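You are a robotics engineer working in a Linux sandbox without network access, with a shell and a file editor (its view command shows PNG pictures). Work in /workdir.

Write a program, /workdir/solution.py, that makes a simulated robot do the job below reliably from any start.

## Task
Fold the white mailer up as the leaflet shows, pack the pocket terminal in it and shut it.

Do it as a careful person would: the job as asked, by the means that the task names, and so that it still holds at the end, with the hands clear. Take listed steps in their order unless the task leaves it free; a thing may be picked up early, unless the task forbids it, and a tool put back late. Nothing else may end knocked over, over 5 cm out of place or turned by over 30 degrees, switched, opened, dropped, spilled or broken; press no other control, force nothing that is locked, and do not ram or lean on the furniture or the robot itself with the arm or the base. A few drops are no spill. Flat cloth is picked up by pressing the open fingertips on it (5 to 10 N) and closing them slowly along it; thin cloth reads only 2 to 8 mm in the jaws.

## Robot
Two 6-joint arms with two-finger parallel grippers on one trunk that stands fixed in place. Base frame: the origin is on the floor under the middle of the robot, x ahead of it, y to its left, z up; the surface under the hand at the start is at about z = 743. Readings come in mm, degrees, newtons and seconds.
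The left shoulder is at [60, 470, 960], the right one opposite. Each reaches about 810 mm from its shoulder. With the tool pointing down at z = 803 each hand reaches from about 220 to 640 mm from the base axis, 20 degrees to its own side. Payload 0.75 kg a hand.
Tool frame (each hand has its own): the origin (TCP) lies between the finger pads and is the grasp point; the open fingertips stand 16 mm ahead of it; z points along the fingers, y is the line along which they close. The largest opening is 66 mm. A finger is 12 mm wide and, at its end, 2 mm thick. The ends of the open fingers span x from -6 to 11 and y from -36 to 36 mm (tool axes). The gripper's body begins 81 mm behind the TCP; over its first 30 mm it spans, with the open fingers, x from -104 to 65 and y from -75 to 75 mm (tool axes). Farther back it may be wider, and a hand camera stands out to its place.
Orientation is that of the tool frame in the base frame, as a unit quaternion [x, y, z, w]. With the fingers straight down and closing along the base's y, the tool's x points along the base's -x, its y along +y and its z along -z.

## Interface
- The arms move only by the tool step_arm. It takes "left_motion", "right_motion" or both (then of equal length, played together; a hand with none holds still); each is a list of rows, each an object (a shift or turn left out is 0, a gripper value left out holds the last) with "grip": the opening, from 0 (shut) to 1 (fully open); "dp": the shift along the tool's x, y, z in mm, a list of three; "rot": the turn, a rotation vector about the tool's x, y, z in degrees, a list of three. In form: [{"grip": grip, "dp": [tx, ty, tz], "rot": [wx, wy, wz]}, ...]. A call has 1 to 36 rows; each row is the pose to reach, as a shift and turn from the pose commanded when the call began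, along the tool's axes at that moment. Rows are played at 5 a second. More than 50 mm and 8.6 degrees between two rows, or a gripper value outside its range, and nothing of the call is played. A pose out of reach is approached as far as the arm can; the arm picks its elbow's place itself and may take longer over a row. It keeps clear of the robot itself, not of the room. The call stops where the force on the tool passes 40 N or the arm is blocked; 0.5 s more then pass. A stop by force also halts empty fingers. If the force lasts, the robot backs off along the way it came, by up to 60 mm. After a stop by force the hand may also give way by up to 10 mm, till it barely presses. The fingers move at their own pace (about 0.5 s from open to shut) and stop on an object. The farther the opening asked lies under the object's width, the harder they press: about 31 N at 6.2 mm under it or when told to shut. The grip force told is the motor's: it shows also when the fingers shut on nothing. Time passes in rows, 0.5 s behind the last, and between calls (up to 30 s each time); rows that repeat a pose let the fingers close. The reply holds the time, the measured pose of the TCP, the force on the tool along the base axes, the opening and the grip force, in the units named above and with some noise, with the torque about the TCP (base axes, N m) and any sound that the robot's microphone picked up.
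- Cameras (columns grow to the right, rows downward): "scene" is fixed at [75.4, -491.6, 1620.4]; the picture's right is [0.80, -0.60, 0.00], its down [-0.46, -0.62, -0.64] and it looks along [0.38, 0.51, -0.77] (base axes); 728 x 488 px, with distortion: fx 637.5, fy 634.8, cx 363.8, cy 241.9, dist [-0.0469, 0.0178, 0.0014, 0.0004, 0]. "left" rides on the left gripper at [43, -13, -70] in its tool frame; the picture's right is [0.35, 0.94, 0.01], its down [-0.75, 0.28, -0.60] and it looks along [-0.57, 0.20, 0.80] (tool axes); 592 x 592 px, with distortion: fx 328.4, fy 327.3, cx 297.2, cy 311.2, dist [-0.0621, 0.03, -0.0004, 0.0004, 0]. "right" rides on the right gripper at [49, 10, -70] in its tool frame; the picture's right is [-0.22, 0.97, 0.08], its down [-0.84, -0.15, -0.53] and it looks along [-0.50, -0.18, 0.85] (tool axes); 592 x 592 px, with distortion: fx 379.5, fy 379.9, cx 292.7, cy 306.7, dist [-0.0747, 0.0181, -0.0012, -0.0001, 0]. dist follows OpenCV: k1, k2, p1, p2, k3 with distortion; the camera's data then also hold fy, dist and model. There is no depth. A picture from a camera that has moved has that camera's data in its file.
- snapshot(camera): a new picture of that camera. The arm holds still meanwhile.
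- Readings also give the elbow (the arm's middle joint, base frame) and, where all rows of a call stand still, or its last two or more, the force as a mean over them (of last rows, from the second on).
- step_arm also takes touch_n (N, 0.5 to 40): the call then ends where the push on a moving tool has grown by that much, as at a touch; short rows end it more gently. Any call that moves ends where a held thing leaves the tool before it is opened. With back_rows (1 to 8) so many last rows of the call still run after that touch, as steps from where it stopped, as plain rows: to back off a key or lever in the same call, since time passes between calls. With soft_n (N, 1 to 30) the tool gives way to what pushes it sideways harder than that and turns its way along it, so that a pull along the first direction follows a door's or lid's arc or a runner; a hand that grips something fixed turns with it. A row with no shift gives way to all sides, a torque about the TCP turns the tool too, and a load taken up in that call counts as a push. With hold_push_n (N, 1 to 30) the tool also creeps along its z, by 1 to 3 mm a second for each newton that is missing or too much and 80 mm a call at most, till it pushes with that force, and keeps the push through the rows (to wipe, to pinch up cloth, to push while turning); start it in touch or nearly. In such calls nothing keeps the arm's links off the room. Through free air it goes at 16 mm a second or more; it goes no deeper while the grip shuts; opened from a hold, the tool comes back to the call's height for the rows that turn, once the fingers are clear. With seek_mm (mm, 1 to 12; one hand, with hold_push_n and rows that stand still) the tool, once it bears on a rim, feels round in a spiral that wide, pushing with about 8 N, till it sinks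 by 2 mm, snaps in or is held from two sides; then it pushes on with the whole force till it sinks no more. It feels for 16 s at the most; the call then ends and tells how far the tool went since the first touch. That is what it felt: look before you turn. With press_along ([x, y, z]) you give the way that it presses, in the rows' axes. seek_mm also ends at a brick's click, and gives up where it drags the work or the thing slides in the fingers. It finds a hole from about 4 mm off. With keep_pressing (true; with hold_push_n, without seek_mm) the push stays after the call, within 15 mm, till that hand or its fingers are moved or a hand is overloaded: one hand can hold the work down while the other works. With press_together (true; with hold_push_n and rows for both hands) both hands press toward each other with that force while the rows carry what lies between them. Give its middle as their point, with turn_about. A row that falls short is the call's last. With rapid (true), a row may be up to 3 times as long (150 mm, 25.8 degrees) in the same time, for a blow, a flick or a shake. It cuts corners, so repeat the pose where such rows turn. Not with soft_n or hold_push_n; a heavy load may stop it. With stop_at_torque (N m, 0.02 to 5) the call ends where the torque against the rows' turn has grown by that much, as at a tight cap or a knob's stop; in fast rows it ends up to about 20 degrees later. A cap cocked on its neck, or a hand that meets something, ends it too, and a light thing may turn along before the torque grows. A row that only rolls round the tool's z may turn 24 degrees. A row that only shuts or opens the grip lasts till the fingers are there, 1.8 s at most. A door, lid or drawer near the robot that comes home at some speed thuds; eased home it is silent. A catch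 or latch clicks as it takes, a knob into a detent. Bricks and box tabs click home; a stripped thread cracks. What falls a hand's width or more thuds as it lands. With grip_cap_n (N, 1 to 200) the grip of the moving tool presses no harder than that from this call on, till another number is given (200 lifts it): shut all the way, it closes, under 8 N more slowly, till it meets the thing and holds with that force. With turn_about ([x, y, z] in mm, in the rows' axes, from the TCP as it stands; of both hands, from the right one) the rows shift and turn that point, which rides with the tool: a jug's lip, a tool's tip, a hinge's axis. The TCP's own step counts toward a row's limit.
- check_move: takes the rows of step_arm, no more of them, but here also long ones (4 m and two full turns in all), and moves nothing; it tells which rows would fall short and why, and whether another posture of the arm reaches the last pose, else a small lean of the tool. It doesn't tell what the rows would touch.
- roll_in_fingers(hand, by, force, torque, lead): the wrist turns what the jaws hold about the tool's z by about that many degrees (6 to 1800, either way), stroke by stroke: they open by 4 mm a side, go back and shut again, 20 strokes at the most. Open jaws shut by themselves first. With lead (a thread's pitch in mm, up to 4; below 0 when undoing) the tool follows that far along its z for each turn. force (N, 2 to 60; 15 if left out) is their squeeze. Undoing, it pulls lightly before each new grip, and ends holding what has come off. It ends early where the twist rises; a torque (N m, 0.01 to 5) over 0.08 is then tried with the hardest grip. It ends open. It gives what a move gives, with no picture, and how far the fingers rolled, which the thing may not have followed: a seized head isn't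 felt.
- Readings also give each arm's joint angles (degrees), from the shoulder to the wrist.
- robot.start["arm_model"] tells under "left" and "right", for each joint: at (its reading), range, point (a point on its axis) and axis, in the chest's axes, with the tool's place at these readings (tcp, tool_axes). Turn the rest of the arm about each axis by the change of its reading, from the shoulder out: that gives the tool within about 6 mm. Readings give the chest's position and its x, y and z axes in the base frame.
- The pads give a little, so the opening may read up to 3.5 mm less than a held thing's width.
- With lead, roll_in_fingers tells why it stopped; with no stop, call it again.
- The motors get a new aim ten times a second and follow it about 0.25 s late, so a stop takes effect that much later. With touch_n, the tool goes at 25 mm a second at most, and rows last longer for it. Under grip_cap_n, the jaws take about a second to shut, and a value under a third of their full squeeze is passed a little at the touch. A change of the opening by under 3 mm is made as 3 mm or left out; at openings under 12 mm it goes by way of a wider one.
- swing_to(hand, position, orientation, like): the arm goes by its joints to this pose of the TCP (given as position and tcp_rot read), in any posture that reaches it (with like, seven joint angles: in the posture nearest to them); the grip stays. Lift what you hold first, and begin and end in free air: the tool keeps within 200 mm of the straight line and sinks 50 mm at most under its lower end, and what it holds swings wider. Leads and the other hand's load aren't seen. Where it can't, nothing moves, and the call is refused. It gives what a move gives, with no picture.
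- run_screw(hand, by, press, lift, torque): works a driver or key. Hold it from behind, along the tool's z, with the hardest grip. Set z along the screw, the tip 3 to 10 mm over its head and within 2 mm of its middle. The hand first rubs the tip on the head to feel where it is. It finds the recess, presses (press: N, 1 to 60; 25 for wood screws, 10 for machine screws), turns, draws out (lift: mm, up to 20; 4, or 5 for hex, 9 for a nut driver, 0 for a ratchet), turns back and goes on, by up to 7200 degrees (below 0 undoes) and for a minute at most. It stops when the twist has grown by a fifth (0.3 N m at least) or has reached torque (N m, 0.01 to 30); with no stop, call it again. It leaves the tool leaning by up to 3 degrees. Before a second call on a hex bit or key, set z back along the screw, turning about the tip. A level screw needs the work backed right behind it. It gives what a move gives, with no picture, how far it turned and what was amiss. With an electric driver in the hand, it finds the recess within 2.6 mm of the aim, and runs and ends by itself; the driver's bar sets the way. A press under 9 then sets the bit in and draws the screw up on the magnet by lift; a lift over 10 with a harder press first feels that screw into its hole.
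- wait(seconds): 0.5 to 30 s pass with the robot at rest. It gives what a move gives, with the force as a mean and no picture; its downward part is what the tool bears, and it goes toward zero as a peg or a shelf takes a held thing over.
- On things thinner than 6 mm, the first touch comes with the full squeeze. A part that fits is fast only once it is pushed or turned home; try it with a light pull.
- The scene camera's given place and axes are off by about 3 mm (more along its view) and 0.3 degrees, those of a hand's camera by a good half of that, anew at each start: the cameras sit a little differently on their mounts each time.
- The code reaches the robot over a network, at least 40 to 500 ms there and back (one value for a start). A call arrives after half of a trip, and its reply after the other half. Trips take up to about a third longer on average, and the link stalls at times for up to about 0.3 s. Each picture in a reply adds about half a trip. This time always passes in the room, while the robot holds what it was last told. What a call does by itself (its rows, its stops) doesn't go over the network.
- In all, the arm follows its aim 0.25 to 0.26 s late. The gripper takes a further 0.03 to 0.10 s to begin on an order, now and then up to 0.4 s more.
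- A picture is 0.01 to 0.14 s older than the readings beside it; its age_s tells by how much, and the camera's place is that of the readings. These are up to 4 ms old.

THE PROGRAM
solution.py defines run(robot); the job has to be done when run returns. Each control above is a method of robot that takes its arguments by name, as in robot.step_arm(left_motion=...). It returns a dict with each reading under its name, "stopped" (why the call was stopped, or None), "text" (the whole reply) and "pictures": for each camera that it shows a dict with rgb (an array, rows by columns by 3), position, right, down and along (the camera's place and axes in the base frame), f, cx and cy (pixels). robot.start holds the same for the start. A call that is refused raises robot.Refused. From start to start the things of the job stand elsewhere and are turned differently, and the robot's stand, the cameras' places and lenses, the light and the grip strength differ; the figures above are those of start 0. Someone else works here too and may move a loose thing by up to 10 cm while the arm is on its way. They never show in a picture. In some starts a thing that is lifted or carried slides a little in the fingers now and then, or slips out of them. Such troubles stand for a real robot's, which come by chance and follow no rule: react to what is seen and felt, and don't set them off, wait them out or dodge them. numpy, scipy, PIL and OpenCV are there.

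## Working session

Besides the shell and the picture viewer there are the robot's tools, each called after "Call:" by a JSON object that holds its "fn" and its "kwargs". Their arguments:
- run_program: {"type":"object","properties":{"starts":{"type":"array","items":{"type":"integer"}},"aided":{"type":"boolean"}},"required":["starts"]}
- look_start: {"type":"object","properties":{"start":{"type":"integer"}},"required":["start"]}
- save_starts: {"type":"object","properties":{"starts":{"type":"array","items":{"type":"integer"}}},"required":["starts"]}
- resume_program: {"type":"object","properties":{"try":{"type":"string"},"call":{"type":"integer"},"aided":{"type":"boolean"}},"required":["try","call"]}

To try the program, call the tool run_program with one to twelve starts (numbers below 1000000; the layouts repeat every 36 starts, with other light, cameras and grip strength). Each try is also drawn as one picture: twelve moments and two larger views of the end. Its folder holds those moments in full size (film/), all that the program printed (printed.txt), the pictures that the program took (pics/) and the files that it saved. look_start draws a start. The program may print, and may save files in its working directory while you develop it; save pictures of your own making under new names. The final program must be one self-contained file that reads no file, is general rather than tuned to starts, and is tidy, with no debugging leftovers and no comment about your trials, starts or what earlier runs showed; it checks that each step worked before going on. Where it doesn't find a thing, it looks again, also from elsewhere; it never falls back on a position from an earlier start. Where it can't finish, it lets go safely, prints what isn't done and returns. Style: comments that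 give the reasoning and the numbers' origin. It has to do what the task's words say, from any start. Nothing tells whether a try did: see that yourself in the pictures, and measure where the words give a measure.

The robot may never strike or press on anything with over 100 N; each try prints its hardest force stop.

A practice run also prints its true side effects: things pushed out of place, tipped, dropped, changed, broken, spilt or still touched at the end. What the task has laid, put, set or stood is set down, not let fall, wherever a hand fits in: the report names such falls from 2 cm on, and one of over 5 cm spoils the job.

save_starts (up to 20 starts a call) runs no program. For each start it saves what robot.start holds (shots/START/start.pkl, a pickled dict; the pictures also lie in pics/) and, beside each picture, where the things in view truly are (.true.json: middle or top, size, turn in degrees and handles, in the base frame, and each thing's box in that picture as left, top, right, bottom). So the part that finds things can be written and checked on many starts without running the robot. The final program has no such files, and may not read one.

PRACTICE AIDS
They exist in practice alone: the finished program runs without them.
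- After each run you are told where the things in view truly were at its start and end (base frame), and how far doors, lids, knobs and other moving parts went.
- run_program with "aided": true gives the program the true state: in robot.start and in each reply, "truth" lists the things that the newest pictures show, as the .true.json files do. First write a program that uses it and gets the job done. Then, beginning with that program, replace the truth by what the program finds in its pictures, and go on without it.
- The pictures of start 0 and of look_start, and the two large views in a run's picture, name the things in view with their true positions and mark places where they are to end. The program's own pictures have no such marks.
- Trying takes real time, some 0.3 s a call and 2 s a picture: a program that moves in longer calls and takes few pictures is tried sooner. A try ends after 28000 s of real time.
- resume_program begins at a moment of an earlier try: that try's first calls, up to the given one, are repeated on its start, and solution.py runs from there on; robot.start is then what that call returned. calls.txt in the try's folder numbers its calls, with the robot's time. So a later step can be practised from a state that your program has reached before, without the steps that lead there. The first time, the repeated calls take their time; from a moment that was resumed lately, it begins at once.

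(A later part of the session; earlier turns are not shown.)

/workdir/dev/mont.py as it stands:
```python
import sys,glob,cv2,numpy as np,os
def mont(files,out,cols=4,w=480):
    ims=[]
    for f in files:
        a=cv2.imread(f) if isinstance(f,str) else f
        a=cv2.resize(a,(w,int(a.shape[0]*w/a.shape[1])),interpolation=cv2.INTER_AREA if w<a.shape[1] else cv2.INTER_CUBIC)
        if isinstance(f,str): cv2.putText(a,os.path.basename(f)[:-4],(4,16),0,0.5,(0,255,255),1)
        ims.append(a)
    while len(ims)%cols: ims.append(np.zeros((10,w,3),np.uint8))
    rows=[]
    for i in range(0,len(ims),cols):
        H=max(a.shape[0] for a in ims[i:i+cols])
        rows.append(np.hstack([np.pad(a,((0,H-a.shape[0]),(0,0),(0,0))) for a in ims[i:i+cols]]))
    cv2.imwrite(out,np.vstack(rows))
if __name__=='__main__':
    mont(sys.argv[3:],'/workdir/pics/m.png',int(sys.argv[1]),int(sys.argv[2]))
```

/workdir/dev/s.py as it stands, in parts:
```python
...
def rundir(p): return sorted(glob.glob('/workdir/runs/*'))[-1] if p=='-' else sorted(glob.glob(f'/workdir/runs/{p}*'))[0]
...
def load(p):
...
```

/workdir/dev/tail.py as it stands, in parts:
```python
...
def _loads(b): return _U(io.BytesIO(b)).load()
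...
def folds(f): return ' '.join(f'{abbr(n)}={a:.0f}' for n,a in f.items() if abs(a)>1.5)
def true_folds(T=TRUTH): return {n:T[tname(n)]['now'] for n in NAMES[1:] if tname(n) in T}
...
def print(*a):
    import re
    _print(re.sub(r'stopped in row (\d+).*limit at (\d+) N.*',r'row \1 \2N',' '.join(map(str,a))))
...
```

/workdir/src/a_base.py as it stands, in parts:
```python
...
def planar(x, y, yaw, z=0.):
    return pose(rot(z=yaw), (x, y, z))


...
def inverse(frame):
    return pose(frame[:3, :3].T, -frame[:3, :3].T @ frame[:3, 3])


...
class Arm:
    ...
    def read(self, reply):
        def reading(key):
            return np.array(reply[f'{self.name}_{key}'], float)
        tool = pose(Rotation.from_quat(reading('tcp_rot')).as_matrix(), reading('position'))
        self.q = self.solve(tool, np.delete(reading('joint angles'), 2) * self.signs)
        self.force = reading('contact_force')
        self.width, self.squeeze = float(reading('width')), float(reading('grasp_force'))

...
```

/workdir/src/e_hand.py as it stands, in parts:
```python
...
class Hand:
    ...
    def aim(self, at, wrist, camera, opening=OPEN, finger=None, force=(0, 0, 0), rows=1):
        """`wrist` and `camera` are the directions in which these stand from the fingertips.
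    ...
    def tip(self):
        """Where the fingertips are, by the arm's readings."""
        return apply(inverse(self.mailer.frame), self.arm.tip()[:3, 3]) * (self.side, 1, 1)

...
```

```bash
cd /workdir; cat dev/tail.py dev/l.py dev/v.py dev/s.py; ls runs/084_start28; cat runs/084_start28/printed.txt | head -60
```

```text
# ================================================================= dev tail
import pickle, io, time, traceback
np.set_printoptions(precision=1, suppress=True, linewidth=200)
class _P(pickle.Pickler):
    def persistent_id(s,o):
        if isinstance(o,type) and globals().get(o.__name__) is o and o.__module__==Job.__module__: return o.__name__
        if isinstance(o,View): return 'None'
        if o is _ROBOT[0] and o is not None: return 'ROBOT'
class _U(pickle.Unpickler):
    def persistent_load(s,k): return None if k=='None' else _ROBOT[0] if k=='ROBOT' else globals()[k]
_ROBOT=[None];LOG=[];J=[None];TRUTH={}
def _dumps(o): f=io.BytesIO();_P(f).dump(o);return f.getvalue()
def _loads(b): return _U(io.BytesIO(b)).load()
_call=Rig.call
def _logged(self,control,**a):
    r=_call(self,control,**a);k=dict(r)
    k['pictures']={c:{**p,'rgb':cv2.imencode('.jpg',np.asarray(p['rgb']),[cv2.IMWRITE_JPEG_QUALITY,96,cv2.IMWRITE_JPEG_SAMPLING_FACTOR,cv2.IMWRITE_JPEG_SAMPLING_FACTOR_444])[1]} for c,p in r.get('pictures',{}).items()}
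    if k['pictures']:
        for t in r.get('truth',[]): TRUTH[t['name'].replace('white mailer ','')]=dict(t,n=len(LOG))
    LOG.append(dict(control=control,r=k,state=_dumps(J[0]),where=[f.name for f in traceback.extract_stack()[-9:-1]]))
    extra=[l for l in r['text'].split('\n') if not l.startswith(('time_s','left_','right_','chest','taken','stops so far','stopped in','left joints','right joints'))]
    if extra: print('  !!',len(LOG),extra)
    return r
Rig.call=_logged
_heed=Rig.heed_stop
def _heed2(self,arm,reply):
    if LOG: LOG[-1]['state']=_dumps(J[0])
    return _heed(self,arm,reply)
Hand.rise=0.
Rig.heed_stop=_heed2
def tname(n):
    S={-1:'left',1:'right'};E={-1:'front',1:'back'}
    if n=='lid': return 'lid'
    if n=='flap': return 'tuck flap'
    return {'wall':lambda:E[n[1]]+' wall','outer':lambda:S[n[1]]+' outer wall','top':lambda:S[n[1]]+' wall top','inner':lambda:S[n[1]]+' inner wall','wing':lambda:S[n[1]]+' lid wing','ear':lambda:S[n[1]]+' '+E[n[2]]+' ear'}[n[0]]()
def abbr(n): return ''.join(w[0] for w in tname(n).split()).upper()
def folds(f): return ' '.join(f'{abbr(n)}={a:.0f}' for n,a in f.items() if abs(a)>1.5)
def true_folds(T=TRUTH): return {n:T[tname(n)]['now'] for n in NAMES[1:] if tname(n) in T}
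def true_place(T=TRUTH):
    m=T['white mailer'];return vec(*m['centre'][:2],m['yaw'])
OFFSET=[None]
_track=globals().get('track')
def track(m,views,expected):
    "real tracker, compared with the truth; the truth takes over where AID is set"
    ok=_track(m,views,expected) if _track else True
    j=J[0];n0=[i for i,l in enumerate(LOG) if l['r']['pictures']][-len(views)]
    T={k:v for k,v in TRUTH.items() if v['n']>=n0};tf=true_folds(T)
    p=fine_place(T)+getattr(j,'offset',0) if 'white mailer' in T else m.place
    bad={n:a for n,a in tf.items() if abs(a-m.fold[n])>7 and (abs(a-BAD.get(n,999))>3 or abs(m.fold[n]-LAST.get(n,0))>4.5)};BAD.update(bad)
    again=bool(expected) and expected==PREV[0];PREV[0]=expected or PREV[0]
    if not QUIET or again or not ok or abs(m.place-p).max()>4 or agreement(m,views,m.place,m.fold)[1][0]<.67: print(len(LOG),'AGAIN' if again else 'T',np.round(m.place).astype(int),'q%.0f'%(100*agreement(m,views,m.place,m.fold)[1][0]),*([m.place-p] if abs(m.place-p).max()>2 else []),' '.join(f'{abbr(n)}={a:.0f}'+(f'({tf[n]:.0f})' if n in bad else '') for n,a in m.fold.items() if abs(a-LAST.get(n,0))>4.5 or n in bad),'LOST'*(not ok),'TILT'*(T.get('white mailer',{}).get('tilt',0)>3))
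    LAST.update({n:a for n,a in m.fold.items() if abs(a-LAST.get(n,0))>4.5})
    if AID: m.place=p;m.fold.update({**({} if _track else expected),**tf});return True
    return ok
_look=Job.look
def look(j,e=None): j.expected=e or {};return _look(j,e)
Job.look=look
LAST={};BAD={};AID=False;QUIET=False;PREV=[None]
def fine_place(T):
    p=true_place(T);Y=[p[2]]
    for n,d in(('left outer wall',-90),('back wall',0)):
        if n in T: a=T[n]['axis'];Y.append(wrap(atan2(a[1],a[0])+d))
    return vec(*p[:2],np.mean(Y))
_cal=Job.calibrate_on_blank
def _calib(j,postures):
    v=_cal(j,postures)
    if 'white mailer' in TRUTH: j.offset=(j.mailer.place-fine_place(TRUTH))*[1,1,0];print(len(LOG),'cal',j.mailer.place,j.offset[:2],'%.1f'%(j.mailer.table-TRUTH['white mailer']['foot_top_z'][0]),len(j.sightings))
    return v
Job.calibrate_on_blank=_calib
def sh(j,s,tag=''):
    a=j.rig.arms[s];B=inverse(j.mailer.frame)
    print(len(LOG),tag,a.name[0],'aim',(B@a.aim.pose)[:3,3],'err',(B@a.tip())[:3,3]-(B@a.aim.pose)[:3,3],'F',np.round(B[:3,:3]@a.force),'w',a.width)
def tr(j,*cams,tag=''):
    n0=len(LOG)
    for c in cams or ('scene',): j.rig.call('snapshot',camera={-1:'left',1:'right'}.get(c,c))
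    p=true_place();m=TRUTH['white mailer']
    print(len(LOG),' t',tag,apply(inverse(j.mailer.frame),m['centre']+getattr(j,'offset',0)),'%.0f'%wrap(p[2]-j.mailer.place[2]),'tilt',m['tilt'],' '.join(f'{abbr(n)}={a:.0f}'+'?'*(TRUTH[tname(n)]['n']<n0) for n,a in true_folds().items() if abs(a)>1.5))
_print=print
def print(*a):
    import re
    _print(re.sub(r'stopped in row (\d+).*limit at (\d+) N.*',r'row \1 \2N',' '.join(map(str,a))))
def run(robot):
    _ROBOT[0]=robot;t0=time.process_time()
    J[0]=j=_loads(STATE) if 'STATE' in globals() else Job(robot)
    for t in robot.start.get('truth',[]): TRUTH[t['name'].replace('white mailer ','')]=dict(t,n=-1)
    try: main(j)
    except Unfinished as e: print(len(LOG),'UNFINISHED',e)
    except Exception: print(traceback.format_exc()[-700:])
    finally: pickle.dump(LOG,open('log.pkl','wb'));print('cpu %.0f'%(time.process_time()-t0))
def steps(j,first=0,last=99):
    "run the numbered top-level steps of Job.do"
    att=Job.attempt;k=[-1]
    def attempt(self,goal,step,*a):
        k[0]+=1;self.stage=k[0]
        if first<=k[0]<=last:
            Job.attempt=att
            try: att(self,goal,step,*a)
            finally: Job.attempt=attempt
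    lock=Mailer.lock;Mailer.lock=lambda m,s: lock(m,s) if first<=k[0]<=last else None
    Job.attempt=attempt;j.do();Job.attempt=att;Mailer.lock=lock
def now(j,*names,cams=('scene','left','right')):
    n0=len(LOG)
    for c in cams: j.rig.call('snapshot',camera=c)
    return ' '.join(f'{abbr(n)}={a:.0f}'+'?'*(TRUTH[tname(n)]['n']<n0) for n,a in true_folds().items() if abbr(n) in names)+' '+str(np.round(true_place()+j.offset-j.mailer.place).astype(int))
def spy(j,*names,at=('wait',),within=None):
    "print true angles after the given controls"
    c=Rig.call
    def call(self,control,**a):
        r=c(self,control,**a)
        if control in at and (not within or set(within)&set(LOG[-1]['where'])):
            B=inverse(j.mailer.frame)
            print(len(LOG),'  ',now(j,*names),*[x for a in self.arms.values() for x in(a.name[0],np.round((B@a.tip())[:3,3]-(B@a.aim.pose)[:3,3]).astype(int),np.round(B[:3,:3]@a.force).astype(int),'w%.0f'%a.width)])
        return r
    Rig.call=call
def stepwise(j,*names,within,cams=('scene','left','right')):
    "play every aim in a call of its own and print true angles"
    m=Rig.move
    def move(self,arm,aims):
        if not set(within)&{f.name for f in traceback.extract_stack()}: return m(self,arm,aims)
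        for a in aims:
            m(self,arm,[a._replace(rows=max(1,a.rows))]);B=inverse(j.mailer.frame)
            print(len(LOG),arm.name[0],np.round((B@a.pose)[:3,3]).astype(int),np.round((B@arm.tip())[:3,3]-(B@a.pose)[:3,3]).astype(int),'F',np.round(B[:3,:3]@arm.force).astype(int),'w%.0f'%arm.width,now(j,*names,cams=cams))
    Rig.move=move
_le=Hand.feel_table
def _feel(h,e): _le(h,e);print(len(LOG),'rise',h.side,'%.1f'%h.rise)
Hand.feel_table=_feel
# l.py run from to : readings of logged calls in the mailer's frame
exec(open('s.py').read())
log=pickle.load(open(rundir(sys.argv[1])+'/log.pkl','rb'))
for i in range(int(sys.argv[2])-1,min(len(log),int(sys.argv[3]))):
    l=log[i]
    if l['control']=='snapshot' or 'view' in l['where']: continue
    j=_loads(l['state']);B=inverse(j.mailer.frame);o=[]
    for a in j.rig.arms.values(): o+=[a.name[0].upper(),np.round((B@a.aim.pose)[:3,3]).astype(int),'e',(B@a.tip())[:3,3]-(B@a.aim.pose)[:3,3],'F',np.round(B[:3,:3]@a.force).astype(int),'w%.0f'%a.width]
    print(i+1,l['control'][:4],[w for w in l['where'] if w not in('move','call','turn_joints','step','attempt','perform','swing','play')][-1],*o,'STOP'*bool(l['r']['stopped']))
# v.py run cols width [lognumbers | camera name]  -> pics/m.png from the log's pictures
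import sys,glob,pickle,cv2,os,numpy as np
sys.path.insert(0,'/workdir/dev')
from mont import mont
if os.path.exists('/workdir/pics/m.png'): os.remove('/workdir/pics/m.png')
d=sorted(glob.glob('/workdir/runs/*'))[-1] if sys.argv[1]=='-' else sorted(glob.glob(f'/workdir/runs/{sys.argv[1]}*'))[0]
log=pickle.load(open(d+'/log.pkl','rb'));ims=[];sel=sys.argv[4:]
def want(i): return any(x==str(i) or ('-' in x and int(x.split('-')[0])<=i<=int(x.split('-')[1])) for x in sel if x[0].isdigit()) or not any(x[0].isdigit() for x in sel)
cams=[x for x in sel if not x[0].isdigit()]
for i,l in enumerate(log):
    for c,p in l['r'].get('pictures',{}).items():
        if want(i+1) and (not cams or c in cams):
            a=p['rgb']; a=cv2.imdecode(a,1) if a.ndim<3 else a
            a=a[...,::-1].copy();cv2.putText(a,f"{i+1} {c}",(4,28),0,1,(0,255,255),2);ims.append(a)
print(d,len(ims));mont(ims,'/workdir/pics/m.png',int(sys.argv[2]),int(sys.argv[3]))
# load the real source as a namespace + helpers for offline work
import glob,pickle,json,sys,os,time
exec(''.join(open(f).read() for f in sorted(glob.glob('/workdir/src/*.py'))))
sys.path.insert(0,'/workdir/dev')
from mont import mont
np.set_printoptions(precision=1, suppress=True, linewidth=200)
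def start(s): return pickle.load(open(f'/workdir/shots/{s}/start.pkl','rb'))
def truth(s):
    T={}
    for c in ['scene','left','right']:
        for t in json.load(open(f'/workdir/shots/{s}/pics/000_{c}.true.json'))['things']: T[t['name'].replace('white mailer ','')]=t
    return T
def show(ims,cols=3,w=480):
    if os.path.exists('/workdir/pics/m.png'): os.remove('/workdir/pics/m.png')
    mont(ims,'/workdir/pics/m.png',cols,w)
def rundir(p): return sorted(glob.glob('/workdir/runs/*'))[-1] if p=='-' else sorted(glob.glob(f'/workdir/runs/{p}*'))[0]
import io,traceback
exec(open('/workdir/dev/tail.py').read().split('OFFSET=')[0])
def load(p):
    "views of a run: list of (log number, View, truth dict, job state at that time)"
    log=pickle.load(open(rundir(p)+'/log.pkl','rb'));out=[]
    for i,l in enumerate(log):
        for c,pic in l['r'].get('pictures',{}).items():
            j=_loads(l['state']);arm={'left':j.rig.arms[-1],'right':j.rig.arms[1],'scene':getattr(j.rig,'stand',None) or Stand()}[c]
            out.append((i+1,lambda pic=pic,arm=arm:View({**pic,'rgb':cv2.imdecode(pic['rgb'],1)},arm),{t['name'].replace('white mailer ',''):t for t in l['r'].get('truth',[])},j,l['where']))
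    return out
calls.txt
film
film.png
log.pkl
pics
printed.txt
solution.py
27 cal [301.2 129.4 -90.9] [0.2 0.4] 0.6 6
53 rise -1 -1.0
88 cal [317.2  69.2 -90.6] [1.2 1.2] 0.4 18
94 rise -1 -1.0
raising the long walls: the right hand has missed the card
raising the long walls: row 11 54N
149 AGAIN [360  54 -88] q5 [ 47.4  47.  -81.8] FW=2(-6) LFE=1(9) RFE=15(29) LOST TILT
160 AGAIN [360  54 -88] q5 [-37.6 348.   -1.2] LOW=0(11) LOST TILT
165 AGAIN [360  54 -88] q4 [ 46.4  46.  -51.2]  LOST TILT
176 AGAIN [360  54 -88] q4 [-33.6 342.   -9. ]  LOST TILT
raising the long walls: the mailer does not show clearly
181 AGAIN [360  54 -88] q3 [  11.4   11.  -103.5] BW=49(60) RFE=15(5) LOST 
192 AGAIN [360  54 -88] q3 [  10.4   11.  -103. ]  LOST 
197 AGAIN [360  54 -88] q3 [  10.4   11.  -103. ]  LOST 
208 AGAIN [360  54 -88] q3 [  10.4   11.  -103. ]  LOST 
raising the long walls: the mailer does not show clearly
213 AGAIN [360  54 -88] q3 [  10.4   11.  -103. ]  LOST 
224 AGAIN [360  54 -88] q3 [  10.4   11.  -103. ]  LOST 
229 AGAIN [360  54 -88] q3 [  10.4   11.  -103. ]  LOST 
240 AGAIN [360  54 -88] q3 [  10.4   11.  -103. ]  LOST 
raising the long walls: the mailer does not show clearly
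245 AGAIN [360  54 -88] q3 [  10.4   11.  -103. ]  LOST 
256 AGAIN [360  54 -88] q4 [  10.4   11.  -103. ]  LOST 
261 AGAIN [360  54 -88] q3 [  10.4   11.  -103. ]  LOST 
272 AGAIN [360  54 -88] q3 [  10.4   11.  -103. ]  LOST 
raising the long walls: the mailer does not show clearly
272 UNFINISHED raising the long walls
cpu 281
```

```bash
cd /workdir/dev; python l.py 084_start28 89 149; cat > /tmp/q.py <<'E'
exec(open('s.py').read())
log=pickle.load(open(rundir(sys.argv[1])+'/log.pkl','rb'))
for i in range(int(sys.argv[2])-1,int(sys.argv[3])):
    l=log[i]
    if l['r']['pictures']:
        T={t['name'].replace('white mailer ',''):t for t in l['r'].get('truth',[])}
        j=_loads(log[i+1]['state'])
        print(i+1,list(l['r']['pictures']),'true',T['white mailer']['centre'],T['white mailer']['yaw'],folds(true_folds(T)),'| est',np.round(j.mailer.place),folds(j.mailer.fold)) if 'white mailer' in T else 0
E
cp /tmp/q.py q.py; python q.py 084_start28 89 149
```

```text
89 swin hold_down L [-342  147  323] e [-1.5 -1.   0.1] F [ 0 -1 -1] w66 R [170   0 114] e [-0.7 -0.5 -0.4] F [ 2 -2  0] w66 
90 step hold_down L [-342  147  323] e [-1.4 -1.4  0.2] F [ 0  1 -1] w66 R [30  0  4] e [ 2.  -4.1 -1.4] F [ 4 -2 15] w29 
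91 step hold_down L [-342  147  323] e [-1.4 -1.4  0.2] F [ 0  0 -1] w66 R [30  0  4] e [ 2.  -3.9 -1.4] F [ 3 -1 19] w29 
92 swin lift_ear L [-157   76  123] e [-1.2 -1.  -0.7] F [-2 -2  0] w66 R [30  0  4] e [ 2.  -3.8 -1.4] F [ 2 -1 21] w29 
93 step lift_ear L [-120   76   18] e [-1.5 -0.5  0.3] F [-1 -2  1] w66 R [30  0  4] e [ 2.  -3.8 -1.4] F [ 3 -2 20] w29 
94 step feel_table L [-120   76    3] e [-1.1 -0.3 -0.3] F [-3 -2  8] w66 R [30  0  4] e [ 2.  -3.8 -1.5] F [ 3 -1 20] w29 
95 step lift_ear L [-157   76  112] e [-1.   0.6 -1.4] F [2 3 0] w66 R [30  0  4] e [ 2.4 -3.6 -1.4] F [ 5 -3 22] w29 
96 swin raise_wall L [-169   80  105] e [-0.3 -0.9 -2.4] F [0 0 1] w66 R [30  0  4] e [ 2.4 -3.6 -1.4] F [ 4 -2 22] w29 
97 step raise_wall L [-80  51  47] e [-3.9  1.3 -2.1] F [-1  0 -1] w56 R [30  0  4] e [ 2.4 -3.6 -1.4] F [ 2 -1 20] w29 
98 step raise_wall L [-80  75  33] e [-3.5 -2.4 -0.6] F [-5 -5 10] w1 R [30  0  4] e [ 1.2 -4.9 -1.4] F [ 2  0 19] w29 
99 step lift_off L [-80  75  33] e [-3.  -2.  -0.6] F [-3 -5  9] w1 R [189   0 114] e [ 0.4  0.5 -1. ] F [-3  2 -1] w30 
100 step raise_wall L [-80  71  35] e [ 0.1 -0.9  0.1] F [ 0 -3  6] w1 R [189   0 114] e [ 1.4 -0.9 -1. ] F [-2  1  0] w30 
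101 step carry_mailer L [-70 113  35] e [-0.  -0.2  0.5] F [-2 -4  5] w1 R [189   0 114] e [ 1.3 -0.9 -1. ] F [-3  2  0] w30 
102 step raise_wall L [-210   71  115] e [-0.3  0.4 -2.4] F [ 0  3 -2] w66 R [173 -53 114] e [ 1.4 -0.9 -1.1] F [-1  2  0] w30 
109 swin hold_down L [-170    0  114] e [-0.1 -0.7 -0.8] F [ 1 -1  2] w66 R [153  18 167] e [ 1.3  0.5 -1.6] F [ 1 -1  1] w66 
110 step hold_down L [-30   0   4] e [-2.3 -3.7 -0. ] F [-7 -4 18] w29 R [153  18 167] e [ 1.3  0.5 -1.5] F [ 0 -1  0] w66 
111 step hold_down L [-30   0   4] e [-2.3 -3.6 -0.1] F [-7 -5 24] w29 R [153  18 167] e [ 1.3  0.5 -1.5] F [ 1 -1  0] w66 
112 swin raise_wall L [-30   0   4] e [-2.2 -3.6 -0.1] F [-7 -4 24] w29 R [169 -80 106] e [ 0.4 -0.6 -0.4] F [-1  2 -1] w66 
113 step raise_wall L [-30   0   4] e [-2.1 -3.6 -0.1] F [-7 -3 23] w29 R [ 73 -41  45] e [0.9 5.3 3.2] F [-1  2 -1] w66 
114 step raise_wall L [-30   0   4] e [-2.1 -3.5 -0.1] F [-5 -3 22] w29 R [ 78 -65  38] e [ 2.6 -1.1 -1.6] F [-1  2  0] w0 
115 step withdraw L [-30   0   4] e [-2.1 -3.5 -0.1] F [-5 -3 21] w29 R [ 78 -65  38] e [ 2.2 -3.  -2.1] F [ 0  0 -2] w24 
116 step withdraw L [-30   0   4] e [-2.1 -3.5 -0.1] F [-8 -4 22] w29 R [120 -75  94] e [ 0.7  0.5 -1.7] F [-2  1 -2] w45 
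117 step withdraw L [-30   0   4] e [-2.  -3.5 -0.1] F [-6 -4 22] w29 R [170 -75 144] e [ 0.4  0.4 -0.2] F [-3  1 -2] w45 
118 step withdraw L [-30   0   4] e [-2.  -3.5 -0.1] F [-7 -3 22] w29 R [240 -75 184] e [ 0.2  0.3 -0.3] F [0 2 0] w45 
119 step withdraw L [-30   0   4] e [-1.1 -4.4  0.1] F [-4 -3  7] w37 R [240 -75 184] e [ 1.  -1.4 -1.1] F [-2  1 -1] w45 
120 step withdraw L [-51   0  75] e [-0.4 -1.  -2.1] F [3 1 0] w45 R [240 -75 184] e [ 1.1 -1.3 -1.1] F [-1  1 -1] w45 
121 step withdraw L [-101    0  125] e [-0.5  1.3 -1.4] F [2 3 0] w45 R [240 -75 184] e [ 1.1 -1.3 -1.1] F [-1  1 -2] w45 
122 step withdraw L [-171    0  165] e [-0.5  1.3 -0.9] F [2 1 0] w45 R [240 -75 184] e [ 1.1 -1.3 -1.1] F [ 0  2 -1] w45 
130 swin hold_down L [-170    0  114] e [-0.6 -0.5 -1.2] F [1 0 0] w66 R [154  15 167] e [ 1.1 -0.3 -1.9] F [ 1 -2  0] w66 
131 step hold_down L [-30   0   4] e [-3.6 -2.4 -0.3] F [-6 -4 18] w30 R [154  15 167] e [ 1.1 -0.3 -1.8] F [ 1 -2  0] w66 
132 step hold_down L [-30   0   4] e [-3.5 -2.4 -0.3] F [-5 -3 21] w30 R [154  15 167] e [ 1.1 -0.3 -1.8] F [ 1 -1  1] w66 
133 swin raise_wall L [-30   0   4] e [-3.5 -2.3 -0.4] F [-7 -3 22] w30 R [169 -80 106] e [ 0.9 -0.  -0.9] F [-2  1 -2] w66 
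134 step raise_wall L [-30   0   4] e [-4.4 -0.8  0.4] F [-1  0  2] w30 R [ 73 -41  45] e [ 43.4 -39.4 -17.5] F [3 0 2] w66 STOP
135 step renew_orders L [-30   0   4] e [-4.4 -0.7 -0.1] F [-6 -1 12] w30 R [ 73 -41  45] e [ 47.  -39.8 -17.1] F [-3  2  0] w66 
136 step withdraw L [-30   0   4] e [-4.4 -0.7 -0.1] F [-4  0 12] w30 R [119 -81  28] e [-0.1  0.1  1.6] F [-1 -1 -1] w66 
137 step withdraw L [-30   0   4] e [12.7 -8.   7.2] F [ 3  0 12] w30 R [165 -82  83] e [-3.1 -5.3  3.8] F [-6  2 -6] w66 
138 step withdraw L [-30   0   4] e [10.4 -9.   3. ] F [ 4 -2 11] w30 R [215 -82 133] e [-5.  -3.8  4.1] F [-11   4  -6] w66 
139 step withdraw L [-30   0   4] e [  6.2 -10.1  -1.7] F [ 2 -1 11] w30 R [285 -82 173] e [1.4 1.9 4.7] F [ 0  2 -1] w66 
140 step withdraw L [-30   0   4] e [ 3.6 -5.9 -1.3] F [ 0  0 -1] w38 R [285 -82 173] e [1.7 1.  5.1] F [-1  2 -2] w66 
141 step withdraw L [-51   0  75] e [3.8 1.4 6.8] F [ 1  2 -1] w45 R [285 -82 173] e [1.7 1.  5.1] F [ 0  1 -1] w66 
142 step withdraw L [-101    0  125] e [2.8 2.3 6.1] F [1 3 0] w45 R [285 -82 173] e [1.7 1.  5.1] F [-1  2 -1] w66 
143 step withdraw L [-171    0  165] e [3.3 0.7 5.9] F [ 1  2 -1] w45 R [285 -82 173] e [1.7 1.  5.1] F [ 0  2 -2] w66 
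104 ['left'] true [358.0, 53.0, 739.0] -88.0 LBE=12 | est [362.  55. -88.] LBE=2 RFE=16
107 ['right'] true [358.0, 53.0, 739.0] -88.0 LBE=12 | est [362.  55. -88.] LBE=2 RFE=16
108 ['scene'] true [358.0, 53.0, 739.0] -88.0 LBE=12 | est [359.  54. -88.] BW=49 L=-4 LBE=12 RFE=16
125 ['left'] true [358.0, 53.0, 739.0] -88.0 BW=47 LBE=12 | est [359.  54. -88.] BW=49 L=-4 LBE=12 RFE=16
128 ['right'] true [358.0, 53.0, 739.0] -88.0 LBE=12 | est [359.  54. -88.] BW=49 L=-4 LBE=12 RFE=16
129 ['scene'] true [358.0, 53.0, 739.0] -88.0 LBE=12 | est [360.  54. -88.] FW=2 BW=49 L=-3 LBE=12 RFE=15
146 ['left'] true [359.0, -124.0, 827.0] -86.0 FW=-3 BW=39 LFE=6 LBE=17 RFE=-13 | est [360.  54. -88.] FW=2 BW=49 L=-3 LBE=12 RFE=15
148 ['right'] true [311.0, 6.0, 827.0] -9.0 FW=-6 BW=47 LOW=6 LFE=9 LBE=17 RFE=29 | est [360.  54. -88.] FW=2 BW=49 L=-3 LBE=12 RFE=15
149 ['scene'] true [311.0, 6.0, 827.0] -9.0 FW=-6 BW=47 LOW=6 LFE=9 LBE=17 RFE=29 | est [360.  54. -88.] FW=2 BW=49 L=-3 LBE=12 RFE=15
```

```bash
cd /workdir/dev; python q.py 084_start28 28 88; cat tk.py; python v.py 084_start28 3 600 104 107 108 146 148 149
```

```text
28 ['scene'] true [301.0, 129.0, 739.0] -91.0  | est [301. 129. -91.] 
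30 ['right'] true [301.0, 129.0, 739.0] -91.0  | est [301. 129. -91.] 
33 ['right'] true [301.0, 129.0, 739.0] -91.0  | est [301. 129. -91.] 
35 ['right'] true [301.0, 129.0, 739.0] -91.0  | est [301. 129. -91.] 
42 ['scene'] true [301.0, 129.0, 739.0] -91.0  | est [301. 129. -91.] 
44 ['right'] true [301.0, 129.0, 739.0] -91.0  | est [301. 129. -91.] 
46 ['left'] true [301.0, 129.0, 739.0] -91.0  | est [301. 129. -91.] 
48 ['right'] true [301.0, 129.0, 739.0] -91.0  | est [301. 129. -91.] 
49 ['scene'] true [301.0, 129.0, 739.0] -91.0  | est [301. 130. -91.] RFE=15
57 ['left'] true [316.0, 68.0, 739.0] -91.0  | est [323.  66. -94.] RFE=15
59 ['right'] true [316.0, 68.0, 739.0] -91.0  | est [323.  66. -94.] RFE=15
60 ['scene'] true [316.0, 68.0, 739.0] -91.0  | est [317.  70. -91.] LBE=2 RFE=16
63 ['right'] true [316.0, 68.0, 739.0] -91.0  | est [317.  70. -91.] LBE=2 RFE=16
65 ['right'] true [316.0, 68.0, 739.0] -91.0  | est [317.  70. -91.] LBE=2 RFE=16
67 ['right'] true [316.0, 68.0, 739.0] -91.0  | est [317.  70. -91.] LBE=2 RFE=16
69 ['right'] true [316.0, 68.0, 739.0] -91.0  | est [317.  70. -91.] LBE=2 RFE=16
71 ['right'] true [316.0, 68.0, 739.0] -91.0  | est [317.  70. -91.] LBE=2 RFE=16
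73 ['right'] true [316.0, 68.0, 739.0] -91.0  | est [317.  70. -91.] LBE=2 RFE=16
76 ['left'] true [316.0, 68.0, 739.0] -91.0  | est [317.  70. -91.] LBE=2 RFE=16
78 ['left'] true [316.0, 68.0, 739.0] -91.0  | est [317.  70. -91.] LBE=2 RFE=16
80 ['left'] true [316.0, 68.0, 739.0] -91.0  | est [317.  70. -91.] LBE=2 RFE=16
82 ['left'] true [316.0, 68.0, 739.0] -91.0  | est [317.  70. -91.] LBE=2 RFE=16
84 ['left'] true [316.0, 68.0, 739.0] -91.0  | est [317.  70. -91.] LBE=2 RFE=16
86 ['left'] true [316.0, 68.0, 739.0] -91.0  | est [317.  70. -91.] LBE=2 RFE=16
88 ['scene'] true [316.0, 68.0, 739.0] -91.0  | est [317.  69. -91.] LBE=2 RFE=16
# tk.py run [from to] [draw log numbers...]: replay the looks of a run through the tracker
exec(open('s.py').read())
def looks(r):
    L=[x for x in load(r) if 'look' in x[4] and 'overviews' not in x[4]];G=[];cur=[]
    for x in L:
        cur.append(x)
        if 'view' not in x[4]: G.append(cur);cur=[]
    return G
def draw(m,views):
    ims=[]
    for v in views:
        im=np.uint8(np.clip(v.rgb*200,0,255))[...,::-1].copy();fr=m.panel_frames();e=folded(fr,EDGE,EDGE_PANEL)
        s=unhidden(fr,e,apply(inverse(m.frame),v.camera()[:3,3]))
        for p in v.pixels(apply(m.frame,e[s])): cv2.circle(im,tuple(np.int32(p*8)),10,(0,0,255),-1,cv2.LINE_AA,3)
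        ims.append(im)
    return ims
def fine_place(T):
    p=true_place(T);Y=[p[2]]
    for n,d in(('left outer wall',-90),('back wall',0)):
        if n in T: a=T[n]['axis'];Y.append(wrap(atan2(a[1],a[0])+d))
    return vec(*p[:2],np.mean(Y))
if __name__=='__main__':
    a=sys.argv;ims=[];fold=None
    for G in looks(a[1]):
        n=G[-1][0];j=G[-1][3];m=j.mailer
        if len(a)>3 and not int(a[2])<=n<=int(a[3]): continue
        T={};[T.update(x[2]) for x in G];tf=true_folds(T);views=[x[1]() for x in G]
        if fold: m.fold=fold
        exp=getattr(j,'expected',None)
        if exp is None: exp={k:v+7 for k,v in tf.items() if abs(v-m.fold[k])>25};exp.update({k:55 for k in(('wall',1),('wall',-1)) if m.fold[k]<25 and n>90})
        t0=time.time();ok=track(m,views,exp);fold=m.fold
        print(n,ok,'q%.2f'%getattr(m,'quality',0),'%.1fs'%(time.time()-t0),m.place-fine_place(T)-j.offset if T else m.place,' '.join(f'{abbr(k)}={v:.0f}'+(f'({tf[k]:.0f})' if k in tf and abs(tf[k]-v)>3 else '' if k in tf else '?') for k,v in m.fold.items() if abs(v)>3 or abs(tf.get(k,0))>3))
        if str(n) in a[4:]: ims+=draw(m,views)
    if ims: show(ims,3,560)
/workdir/runs/084_start28 6
```

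View /workdir/pics/m.png

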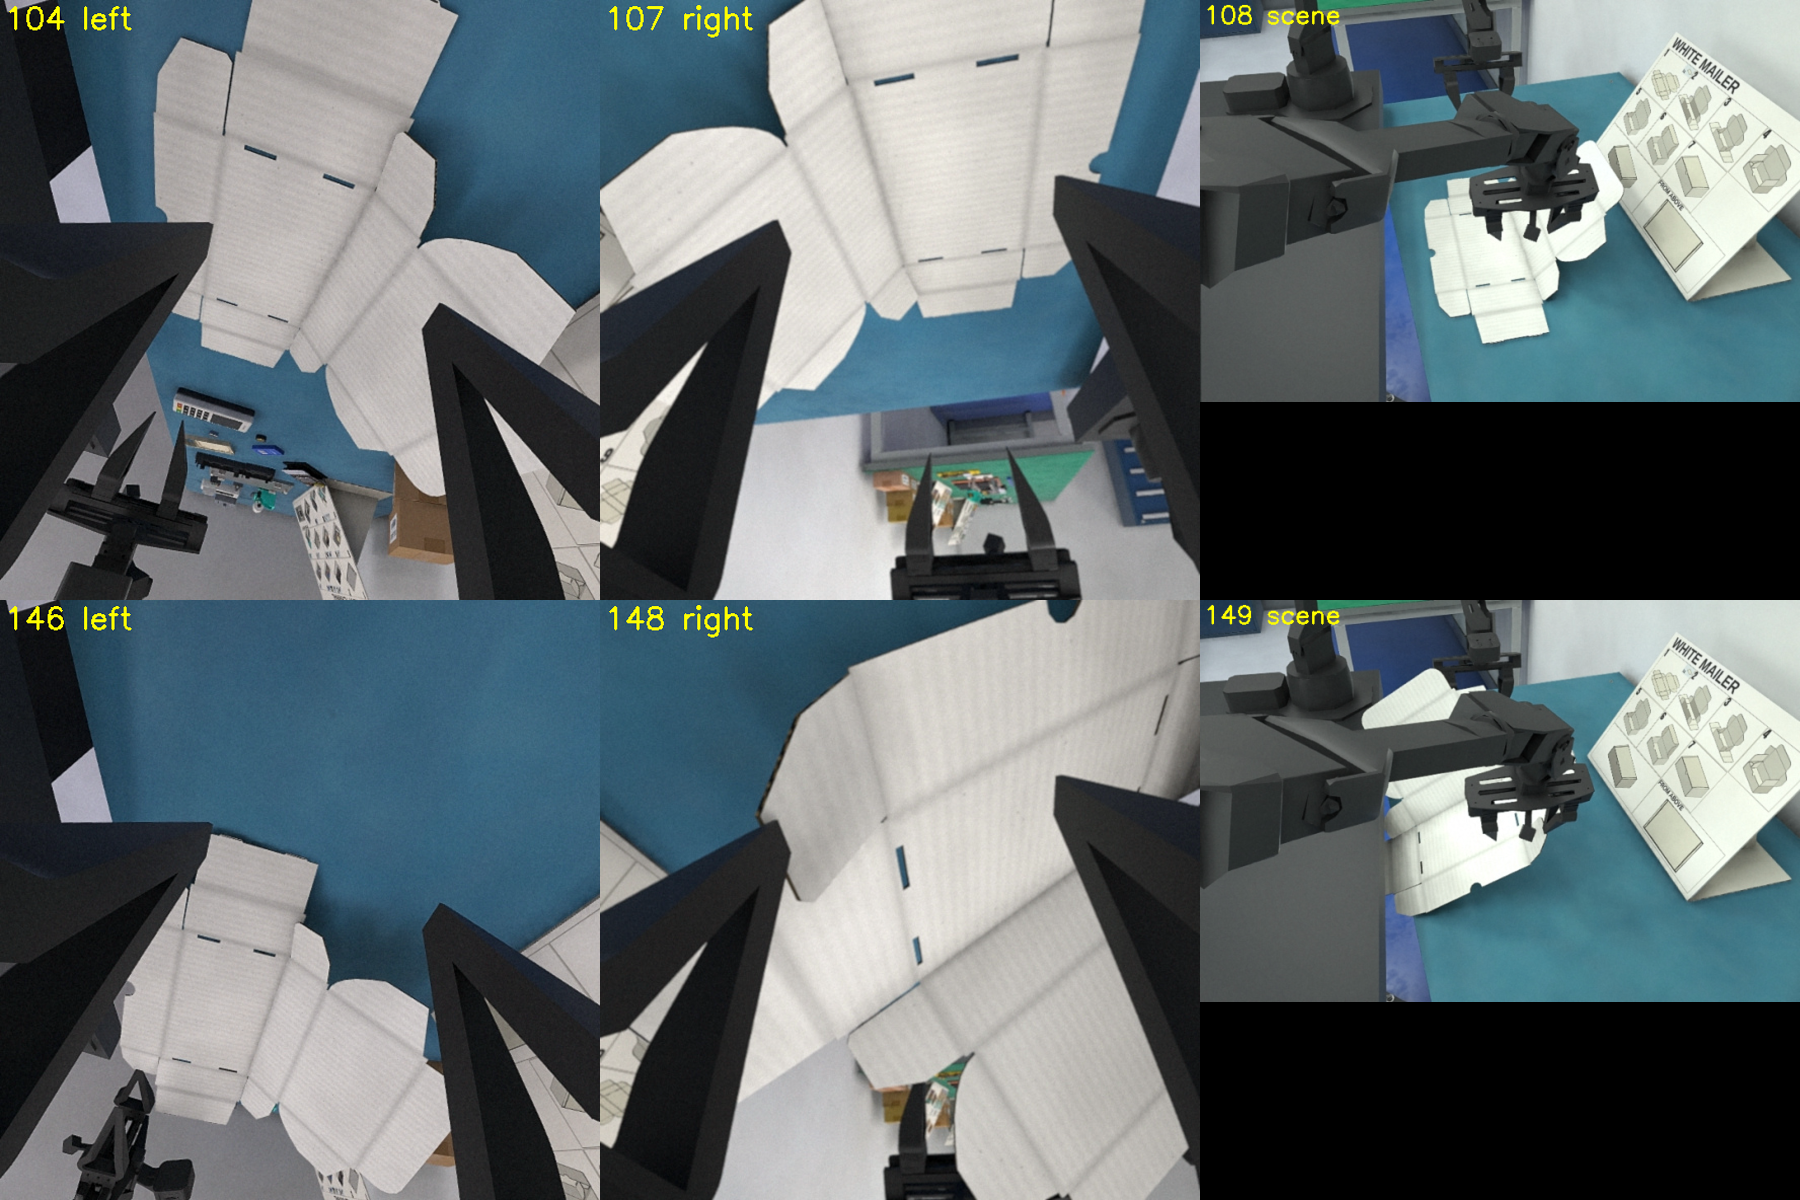

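```bash
cd /workdir/dev; cat ../runs/084_start23/printed.txt | head -40; python - <<'E'
exec(open('s.py').read())
log=pickle.load(open(rundir('084_start23')+'/log.pkl','rb'))
for i,l in enumerate(log):
    if 'carry_terminal' in l['where'] and 'view' not in l['where'] and 'overviews' not in l['where'] and i>250:
        j=_loads(log[i+1]['state']) if l['r']['pictures'] else _loads(l['state'])
        if l['r']['pictures']:
            T={t['name']:t for t in l['r'].get('truth',[])}
            t=[v for k,v in T.items() if 'terminal' in k]
            print(i+1,'pic',list(l['r']['pictures']),j.terminal,[(x['centre'],x['yaw'],x.get('tilt')) for x in t])
        else:
            a=j.rig.last_moved;B=inverse(planar(*j.terminal,j.mailer.table))
            print(i+1,l['control'][:4],a.name,np.round((B@a.aim.pose)[:3,3]),'tip',(B@a.tip())[:3,3],'zaxis',np.round((B@a.aim.pose)[:3,2],2),'F',np.round(B[:3,:3]@a.force),'w',a.width,np.round(a.q),'STOP'*bool(l['r']['stopped']))
E
```

```text
27 cal [338.5 165.  -97.4] [-0.5 -3. ] 1.0 7
53 rise -1 0.3
88 cal [320.2  68.2 -84.9] [ 0.2 -1.8] 0.7 20
94 rise -1 -0.3
114 rise 1 -1.0
  !! 261 ['heard: click, click']
  !! 279 ['heard: click, click']
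packing the terminal: row 9 44N
packing the terminal: row 9 47N
packing the terminal: row 9 40N
packing the terminal: row 10 43N
END
cpu 95
306 swin right [-34.   0. 139.] tip [-35.9  -0.3 138.1] zaxis [ 0.3  0.  -1. ] F [-1.  4. -0.] w 65.9 [14. 31. 79. 17. 67. 97.] 
307 step right [-25.   0. 105.] tip [-24.4   2.5 105.2] zaxis [ 0.3 -0.  -1. ] F [ 1. -1.  0.] w 65.9 [15. 34. 81. 18. 62. 97.] 
308 pic ['right'] [ 530. -256.   90.] [([532.0, -253.0, 752.0], 0.0, 0)]
309 step right [-25.   0. 105.] tip [-24.1   0.4 102.9] zaxis [ 0.3 -0.  -1. ] F [ 1. -4.  0.] w 65.9 [15. 34. 81. 18. 62. 97.] 
310 pic ['right'] [ 530. -256.   90.] [([532.0, -253.0, 752.0], 0.0, 0)]
311 step right [ 0.  0. 13.] tip [ -4.9 -14.7  71.2] zaxis [ 0.3 -0.  -1. ] F [ 2. -0.  6.] w 65.9 [17. 38. 80. 18. 54. 98.] STOP
312 step right [ 0.  0. 13.] tip [ -4.9 -14.   71.2] zaxis [ 0.3 -0.  -1. ] F [ 0. -0.  4.] w 65.9 [17. 38. 80. 18. 54. 98.] 
332 swin right [-34.   0. 139.] tip [-35.9  -0.5 137.8] zaxis [ 0.3  0.  -1. ] F [-0.  3.  1.] w 65.9 [14. 32. 78. 17. 67. 98.] 
333 step right [-25.   0. 105.] tip [-25.6   0.3 104.4] zaxis [ 0.3 -0.  -1. ] F [-0. -0.  1.] w 65.9 [15. 34. 79. 18. 63. 97.] 
334 pic ['right'] [ 530. -256.   90.] [([532.0, -253.0, 752.0], 0.0, 0)]
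335 step right [-25.   0. 105.] tip [-25.1  -0.7 103.1] zaxis [ 0.3 -0.  -1. ] F [ 0. -3. -0.] w 65.9 [15. 34. 81. 18. 62. 97.] 
336 pic ['right'] [ 530. -256.   90.] [([532.0, -253.0, 752.0], 0.0, 0)]
337 step right [ 0.  0. 13.] tip [ -9.  -19.3  71.7] zaxis [ 0.3 -0.  -1. ] F [2. 0. 6.] w 65.9 [17. 38. 80. 18. 53. 98.] STOP
338 step right [ 0.  0. 13.] tip [ -9.2 -18.6  71.7] zaxis [ 0.3 -0.  -1. ] F [ 1. -0.  6.] w 65.9 [17. 38. 81. 18. 54. 98.] 
358 swin right [-34.   0. 139.] tip [-36.4  -0.1 137.8] zaxis [ 0.3  0.  -1. ] F [-1.  3.  1.] w 65.9 [14. 32. 77. 17. 68. 97.] 
359 step right [-25.   0. 105.] tip [-23.7   1.3 104.2] zaxis [ 0.3 -0.  -1. ] F [ 0. -1.  1.] w 65.9 [15. 34. 80. 18. 62. 97.] 
360 pic ['right'] [ 530. -256.   90.] [([532.0, -253.0, 752.0], 0.0, 0)]
361 step right [-25.   0. 105.] tip [-24.6   0.7 103.2] zaxis [ 0.3 -0.  -1. ] F [ 1. -3. -0.] w 65.9 [15. 34. 81. 18. 62. 97.] 
362 pic ['right'] [ 530. -256.   90.] [([532.0, -253.0, 752.0], 0.0, 0)]
363 step right [ 0.  0. 13.] tip [ -7.7 -17.9  70.8] zaxis [ 0.3 -0.  -1. ] F [ 3. -2.  5.] w 65.9 [17. 38. 80. 18. 54. 98.] STOP
364 step right [ 0.  0. 13.] tip [ -7.8 -17.8  70.9] zaxis [ 0.3 -0.  -1. ] F [ 1. -3.  6.] w 65.9 [17. 38. 80. 18. 54. 98.] 
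384 swin right [-34.   0. 139.] tip [-36.2  -0.5 138. ] zaxis [ 0.3  0.  -1. ] F [-0.  4.  0.] w 65.9 [14. 32. 77. 17. 67. 98.] 
385 step right [-25.   0. 105.] tip [-24.3  -0.8 103.9] zaxis [ 0.3 -0.  -1. ] F [ 1. -2.  0.] w 65.9 [15. 35. 79. 18. 63. 97.] 
386 pic ['right'] [ 530. -256.   90.] [([532.0, -253.0, 752.0], 0.0, 0)]
387 step right [-25.   0. 105.] tip [-24.7   0.1 103.6] zaxis [ 0.3 -0.  -1. ] F [ 1. -4.  0.] w 65.9 [15. 34. 81. 18. 62. 97.] 
388 pic ['right'] [ 530. -256.   90.] [([532.0, -253.0, 752.0], 0.0, 0)]
389 step right [ 0.  0. 13.] tip [ -9.1 -22.7  67.5] zaxis [ 0.3 -0.  -1. ] F [0. 2. 4.] w 65.9 [17. 39. 80. 18. 53. 98.] STOP
390 step right [ 0.  0. 13.] tip [ -9.  -22.   68.3] zaxis [ 0.3 -0.  -1. ] F [ 0. -1.  2.] w 65.9 [17. 38. 80. 18. 53. 98.] 
410 swin right [-34.   0. 139.] tip [-36.6  -0.6 138.2] zaxis [ 0.3  0.  -1. ] F [-1.  3. -0.] w 65.9 [14. 32. 78. 17. 67. 97.] 
411 step right [-25.   0. 105.] tip [-25.1   0.4 105.1] zaxis [ 0.3 -0.  -1. ] F [-0. -1.  2.] w 65.9 [15. 34. 79. 18. 63. 97.] 
412 pic ['right'] [ 530. -256.   90.] [([532.0, -253.0, 752.0], 0.0, 0)]
413 step right [-25.   0. 105.] tip [-25.6  -0.3 101.5] zaxis [ 0.3 -0.  -1. ] F [ 0. -4. -0.] w 65.9 [15. 34. 81. 18. 62. 97.] 
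414 pic ['right'] [ 530. -256.   90.] [([532.0, -253.0, 752.0], 0.0, 0)]
415 step right [ 0.  0. 13.] tip [-1.2  0.4 12.2] zaxis [ 0.3 -0.  -1. ] F [-3.  5.  2.] w 57.9 [18. 44. 82. 20. 50. 96.] 
416 step right [313. 166.  84.] tip [310.5 168.1  80.1] zaxis [ 0.3  0.  -1. ] F [-5.  3. -2.] w 57.9 [ 57.  50.  55.  11.  63. 140.] 
417 step right [313. 166.  30.] tip [313.2 165.7  27. ] zaxis [ 0.3  0.  -1. ] F [ 1. -0. -1.] w 57.9 [ 57.  56.  55.  12.  57. 139.] 
418 step right [313. 166.  40.] tip [312.2 165.3  34.9] zaxis [ 0.3  0.  -1. ] F [-0.  1. -1.] w 62.7 [ 56.  55.  55.  12.  59. 139.] 
419 step right [ 82. 187. 143.] tip [ 83.4 188.8 143.6] zaxis [ 0.3  0.  -1. ] F [ 2. -2. -1.] w 65.9 [ 40.  10. 110.  17.  50. 118.] 
```

```bash
cd /workdir/dev; python v.py 084_start23 3 600 295-310 ; grep -n "stopped" ../runs/084_start23/calls.txt | head -3; python - <<'E'
import pickle
log=pickle.load(open('/workdir/runs/084_start23/log.pkl','rb'))
print(log[310]['r']['text'])
print([ (t['name'],t.get('centre'),t.get('size'),t.get('yaw')) for t in log[309]['r']['truth'] if 'mailer' not in t['name']])
E
```

```text
/workdir/runs/084_start23 8
time_s: 668.8
left_position: [457.8, 415.8, 1073.8]
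left_tcp_rot: [0.48, 0.821, 0.014, 0.31]
left_contact_force: [-0.4, 1.0, -0.2]
left_ft_torque: [-0.02, -0.03, 0.03]
left_width: 65.9
left_grasp_force: 0.1
left_joint angles: [-0.1, -12.1, 0.0, 108.0, 20.1, 53.1, -68.5]
left_elbow: [55.1, 469.9, 1265.9]
right_position: [546.2, -264.9, 827.2]
right_tcp_rot: [0.703, 0.696, 0.125, -0.078]
right_contact_force: [0.3, 1.6, 5.7]
right_ft_torque: [-0.91, 0.06, 0.04]
right_width: 65.9
right_grasp_force: 0.1
right_joint angles: [17.4, 37.9, 0.0, 80.4, 18.1, 54.2, 98.2]
right_elbow: [280.8, -400.9, 1160.0]
right joints allow a turn about the tool's z of: [70.0, -270.0]
chest position: [-0.1, 0.3, 959.9]
chest axes: [[1.0, 0.0, 0.0001], [0.0, 1.0, -0.0001], [-0.0001, 0.0001, 1.0]]
stops so far: 1, the hardest at 44 N
stopped in row 9 (right hand): the force on the tool passed its limit at 44 N (the readings are from after the stop); the commanded pose is now the measured one
[('pocket terminal', [532.0, -253.0, 752.0], [58.0, 140.0, 27.0], 0.0), ('carton of seal labels', [620.0, -435.0, 854.0], [166.0, 129.0, 77.0], -58.0), ('carton of user guides', [618.0, -432.0, 777.0], [166.0, 129.0, 77.0], -53.0), ('flat battery', [350.0, -452.0, 744.0], [41.0, 67.0, 10.0], -119.0), ('round speaker', [238.0, -422.0, 743.0], [24.0, 24.0, 9.0], -72.0), ('tested board', [357.0, -565.0, 758.0], [66.0, 131.0, 13.0], -104.0), ('board rest', [357.0, -565.0, 745.0], [65.0, 117.0, 13.0], -104.0)]
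```

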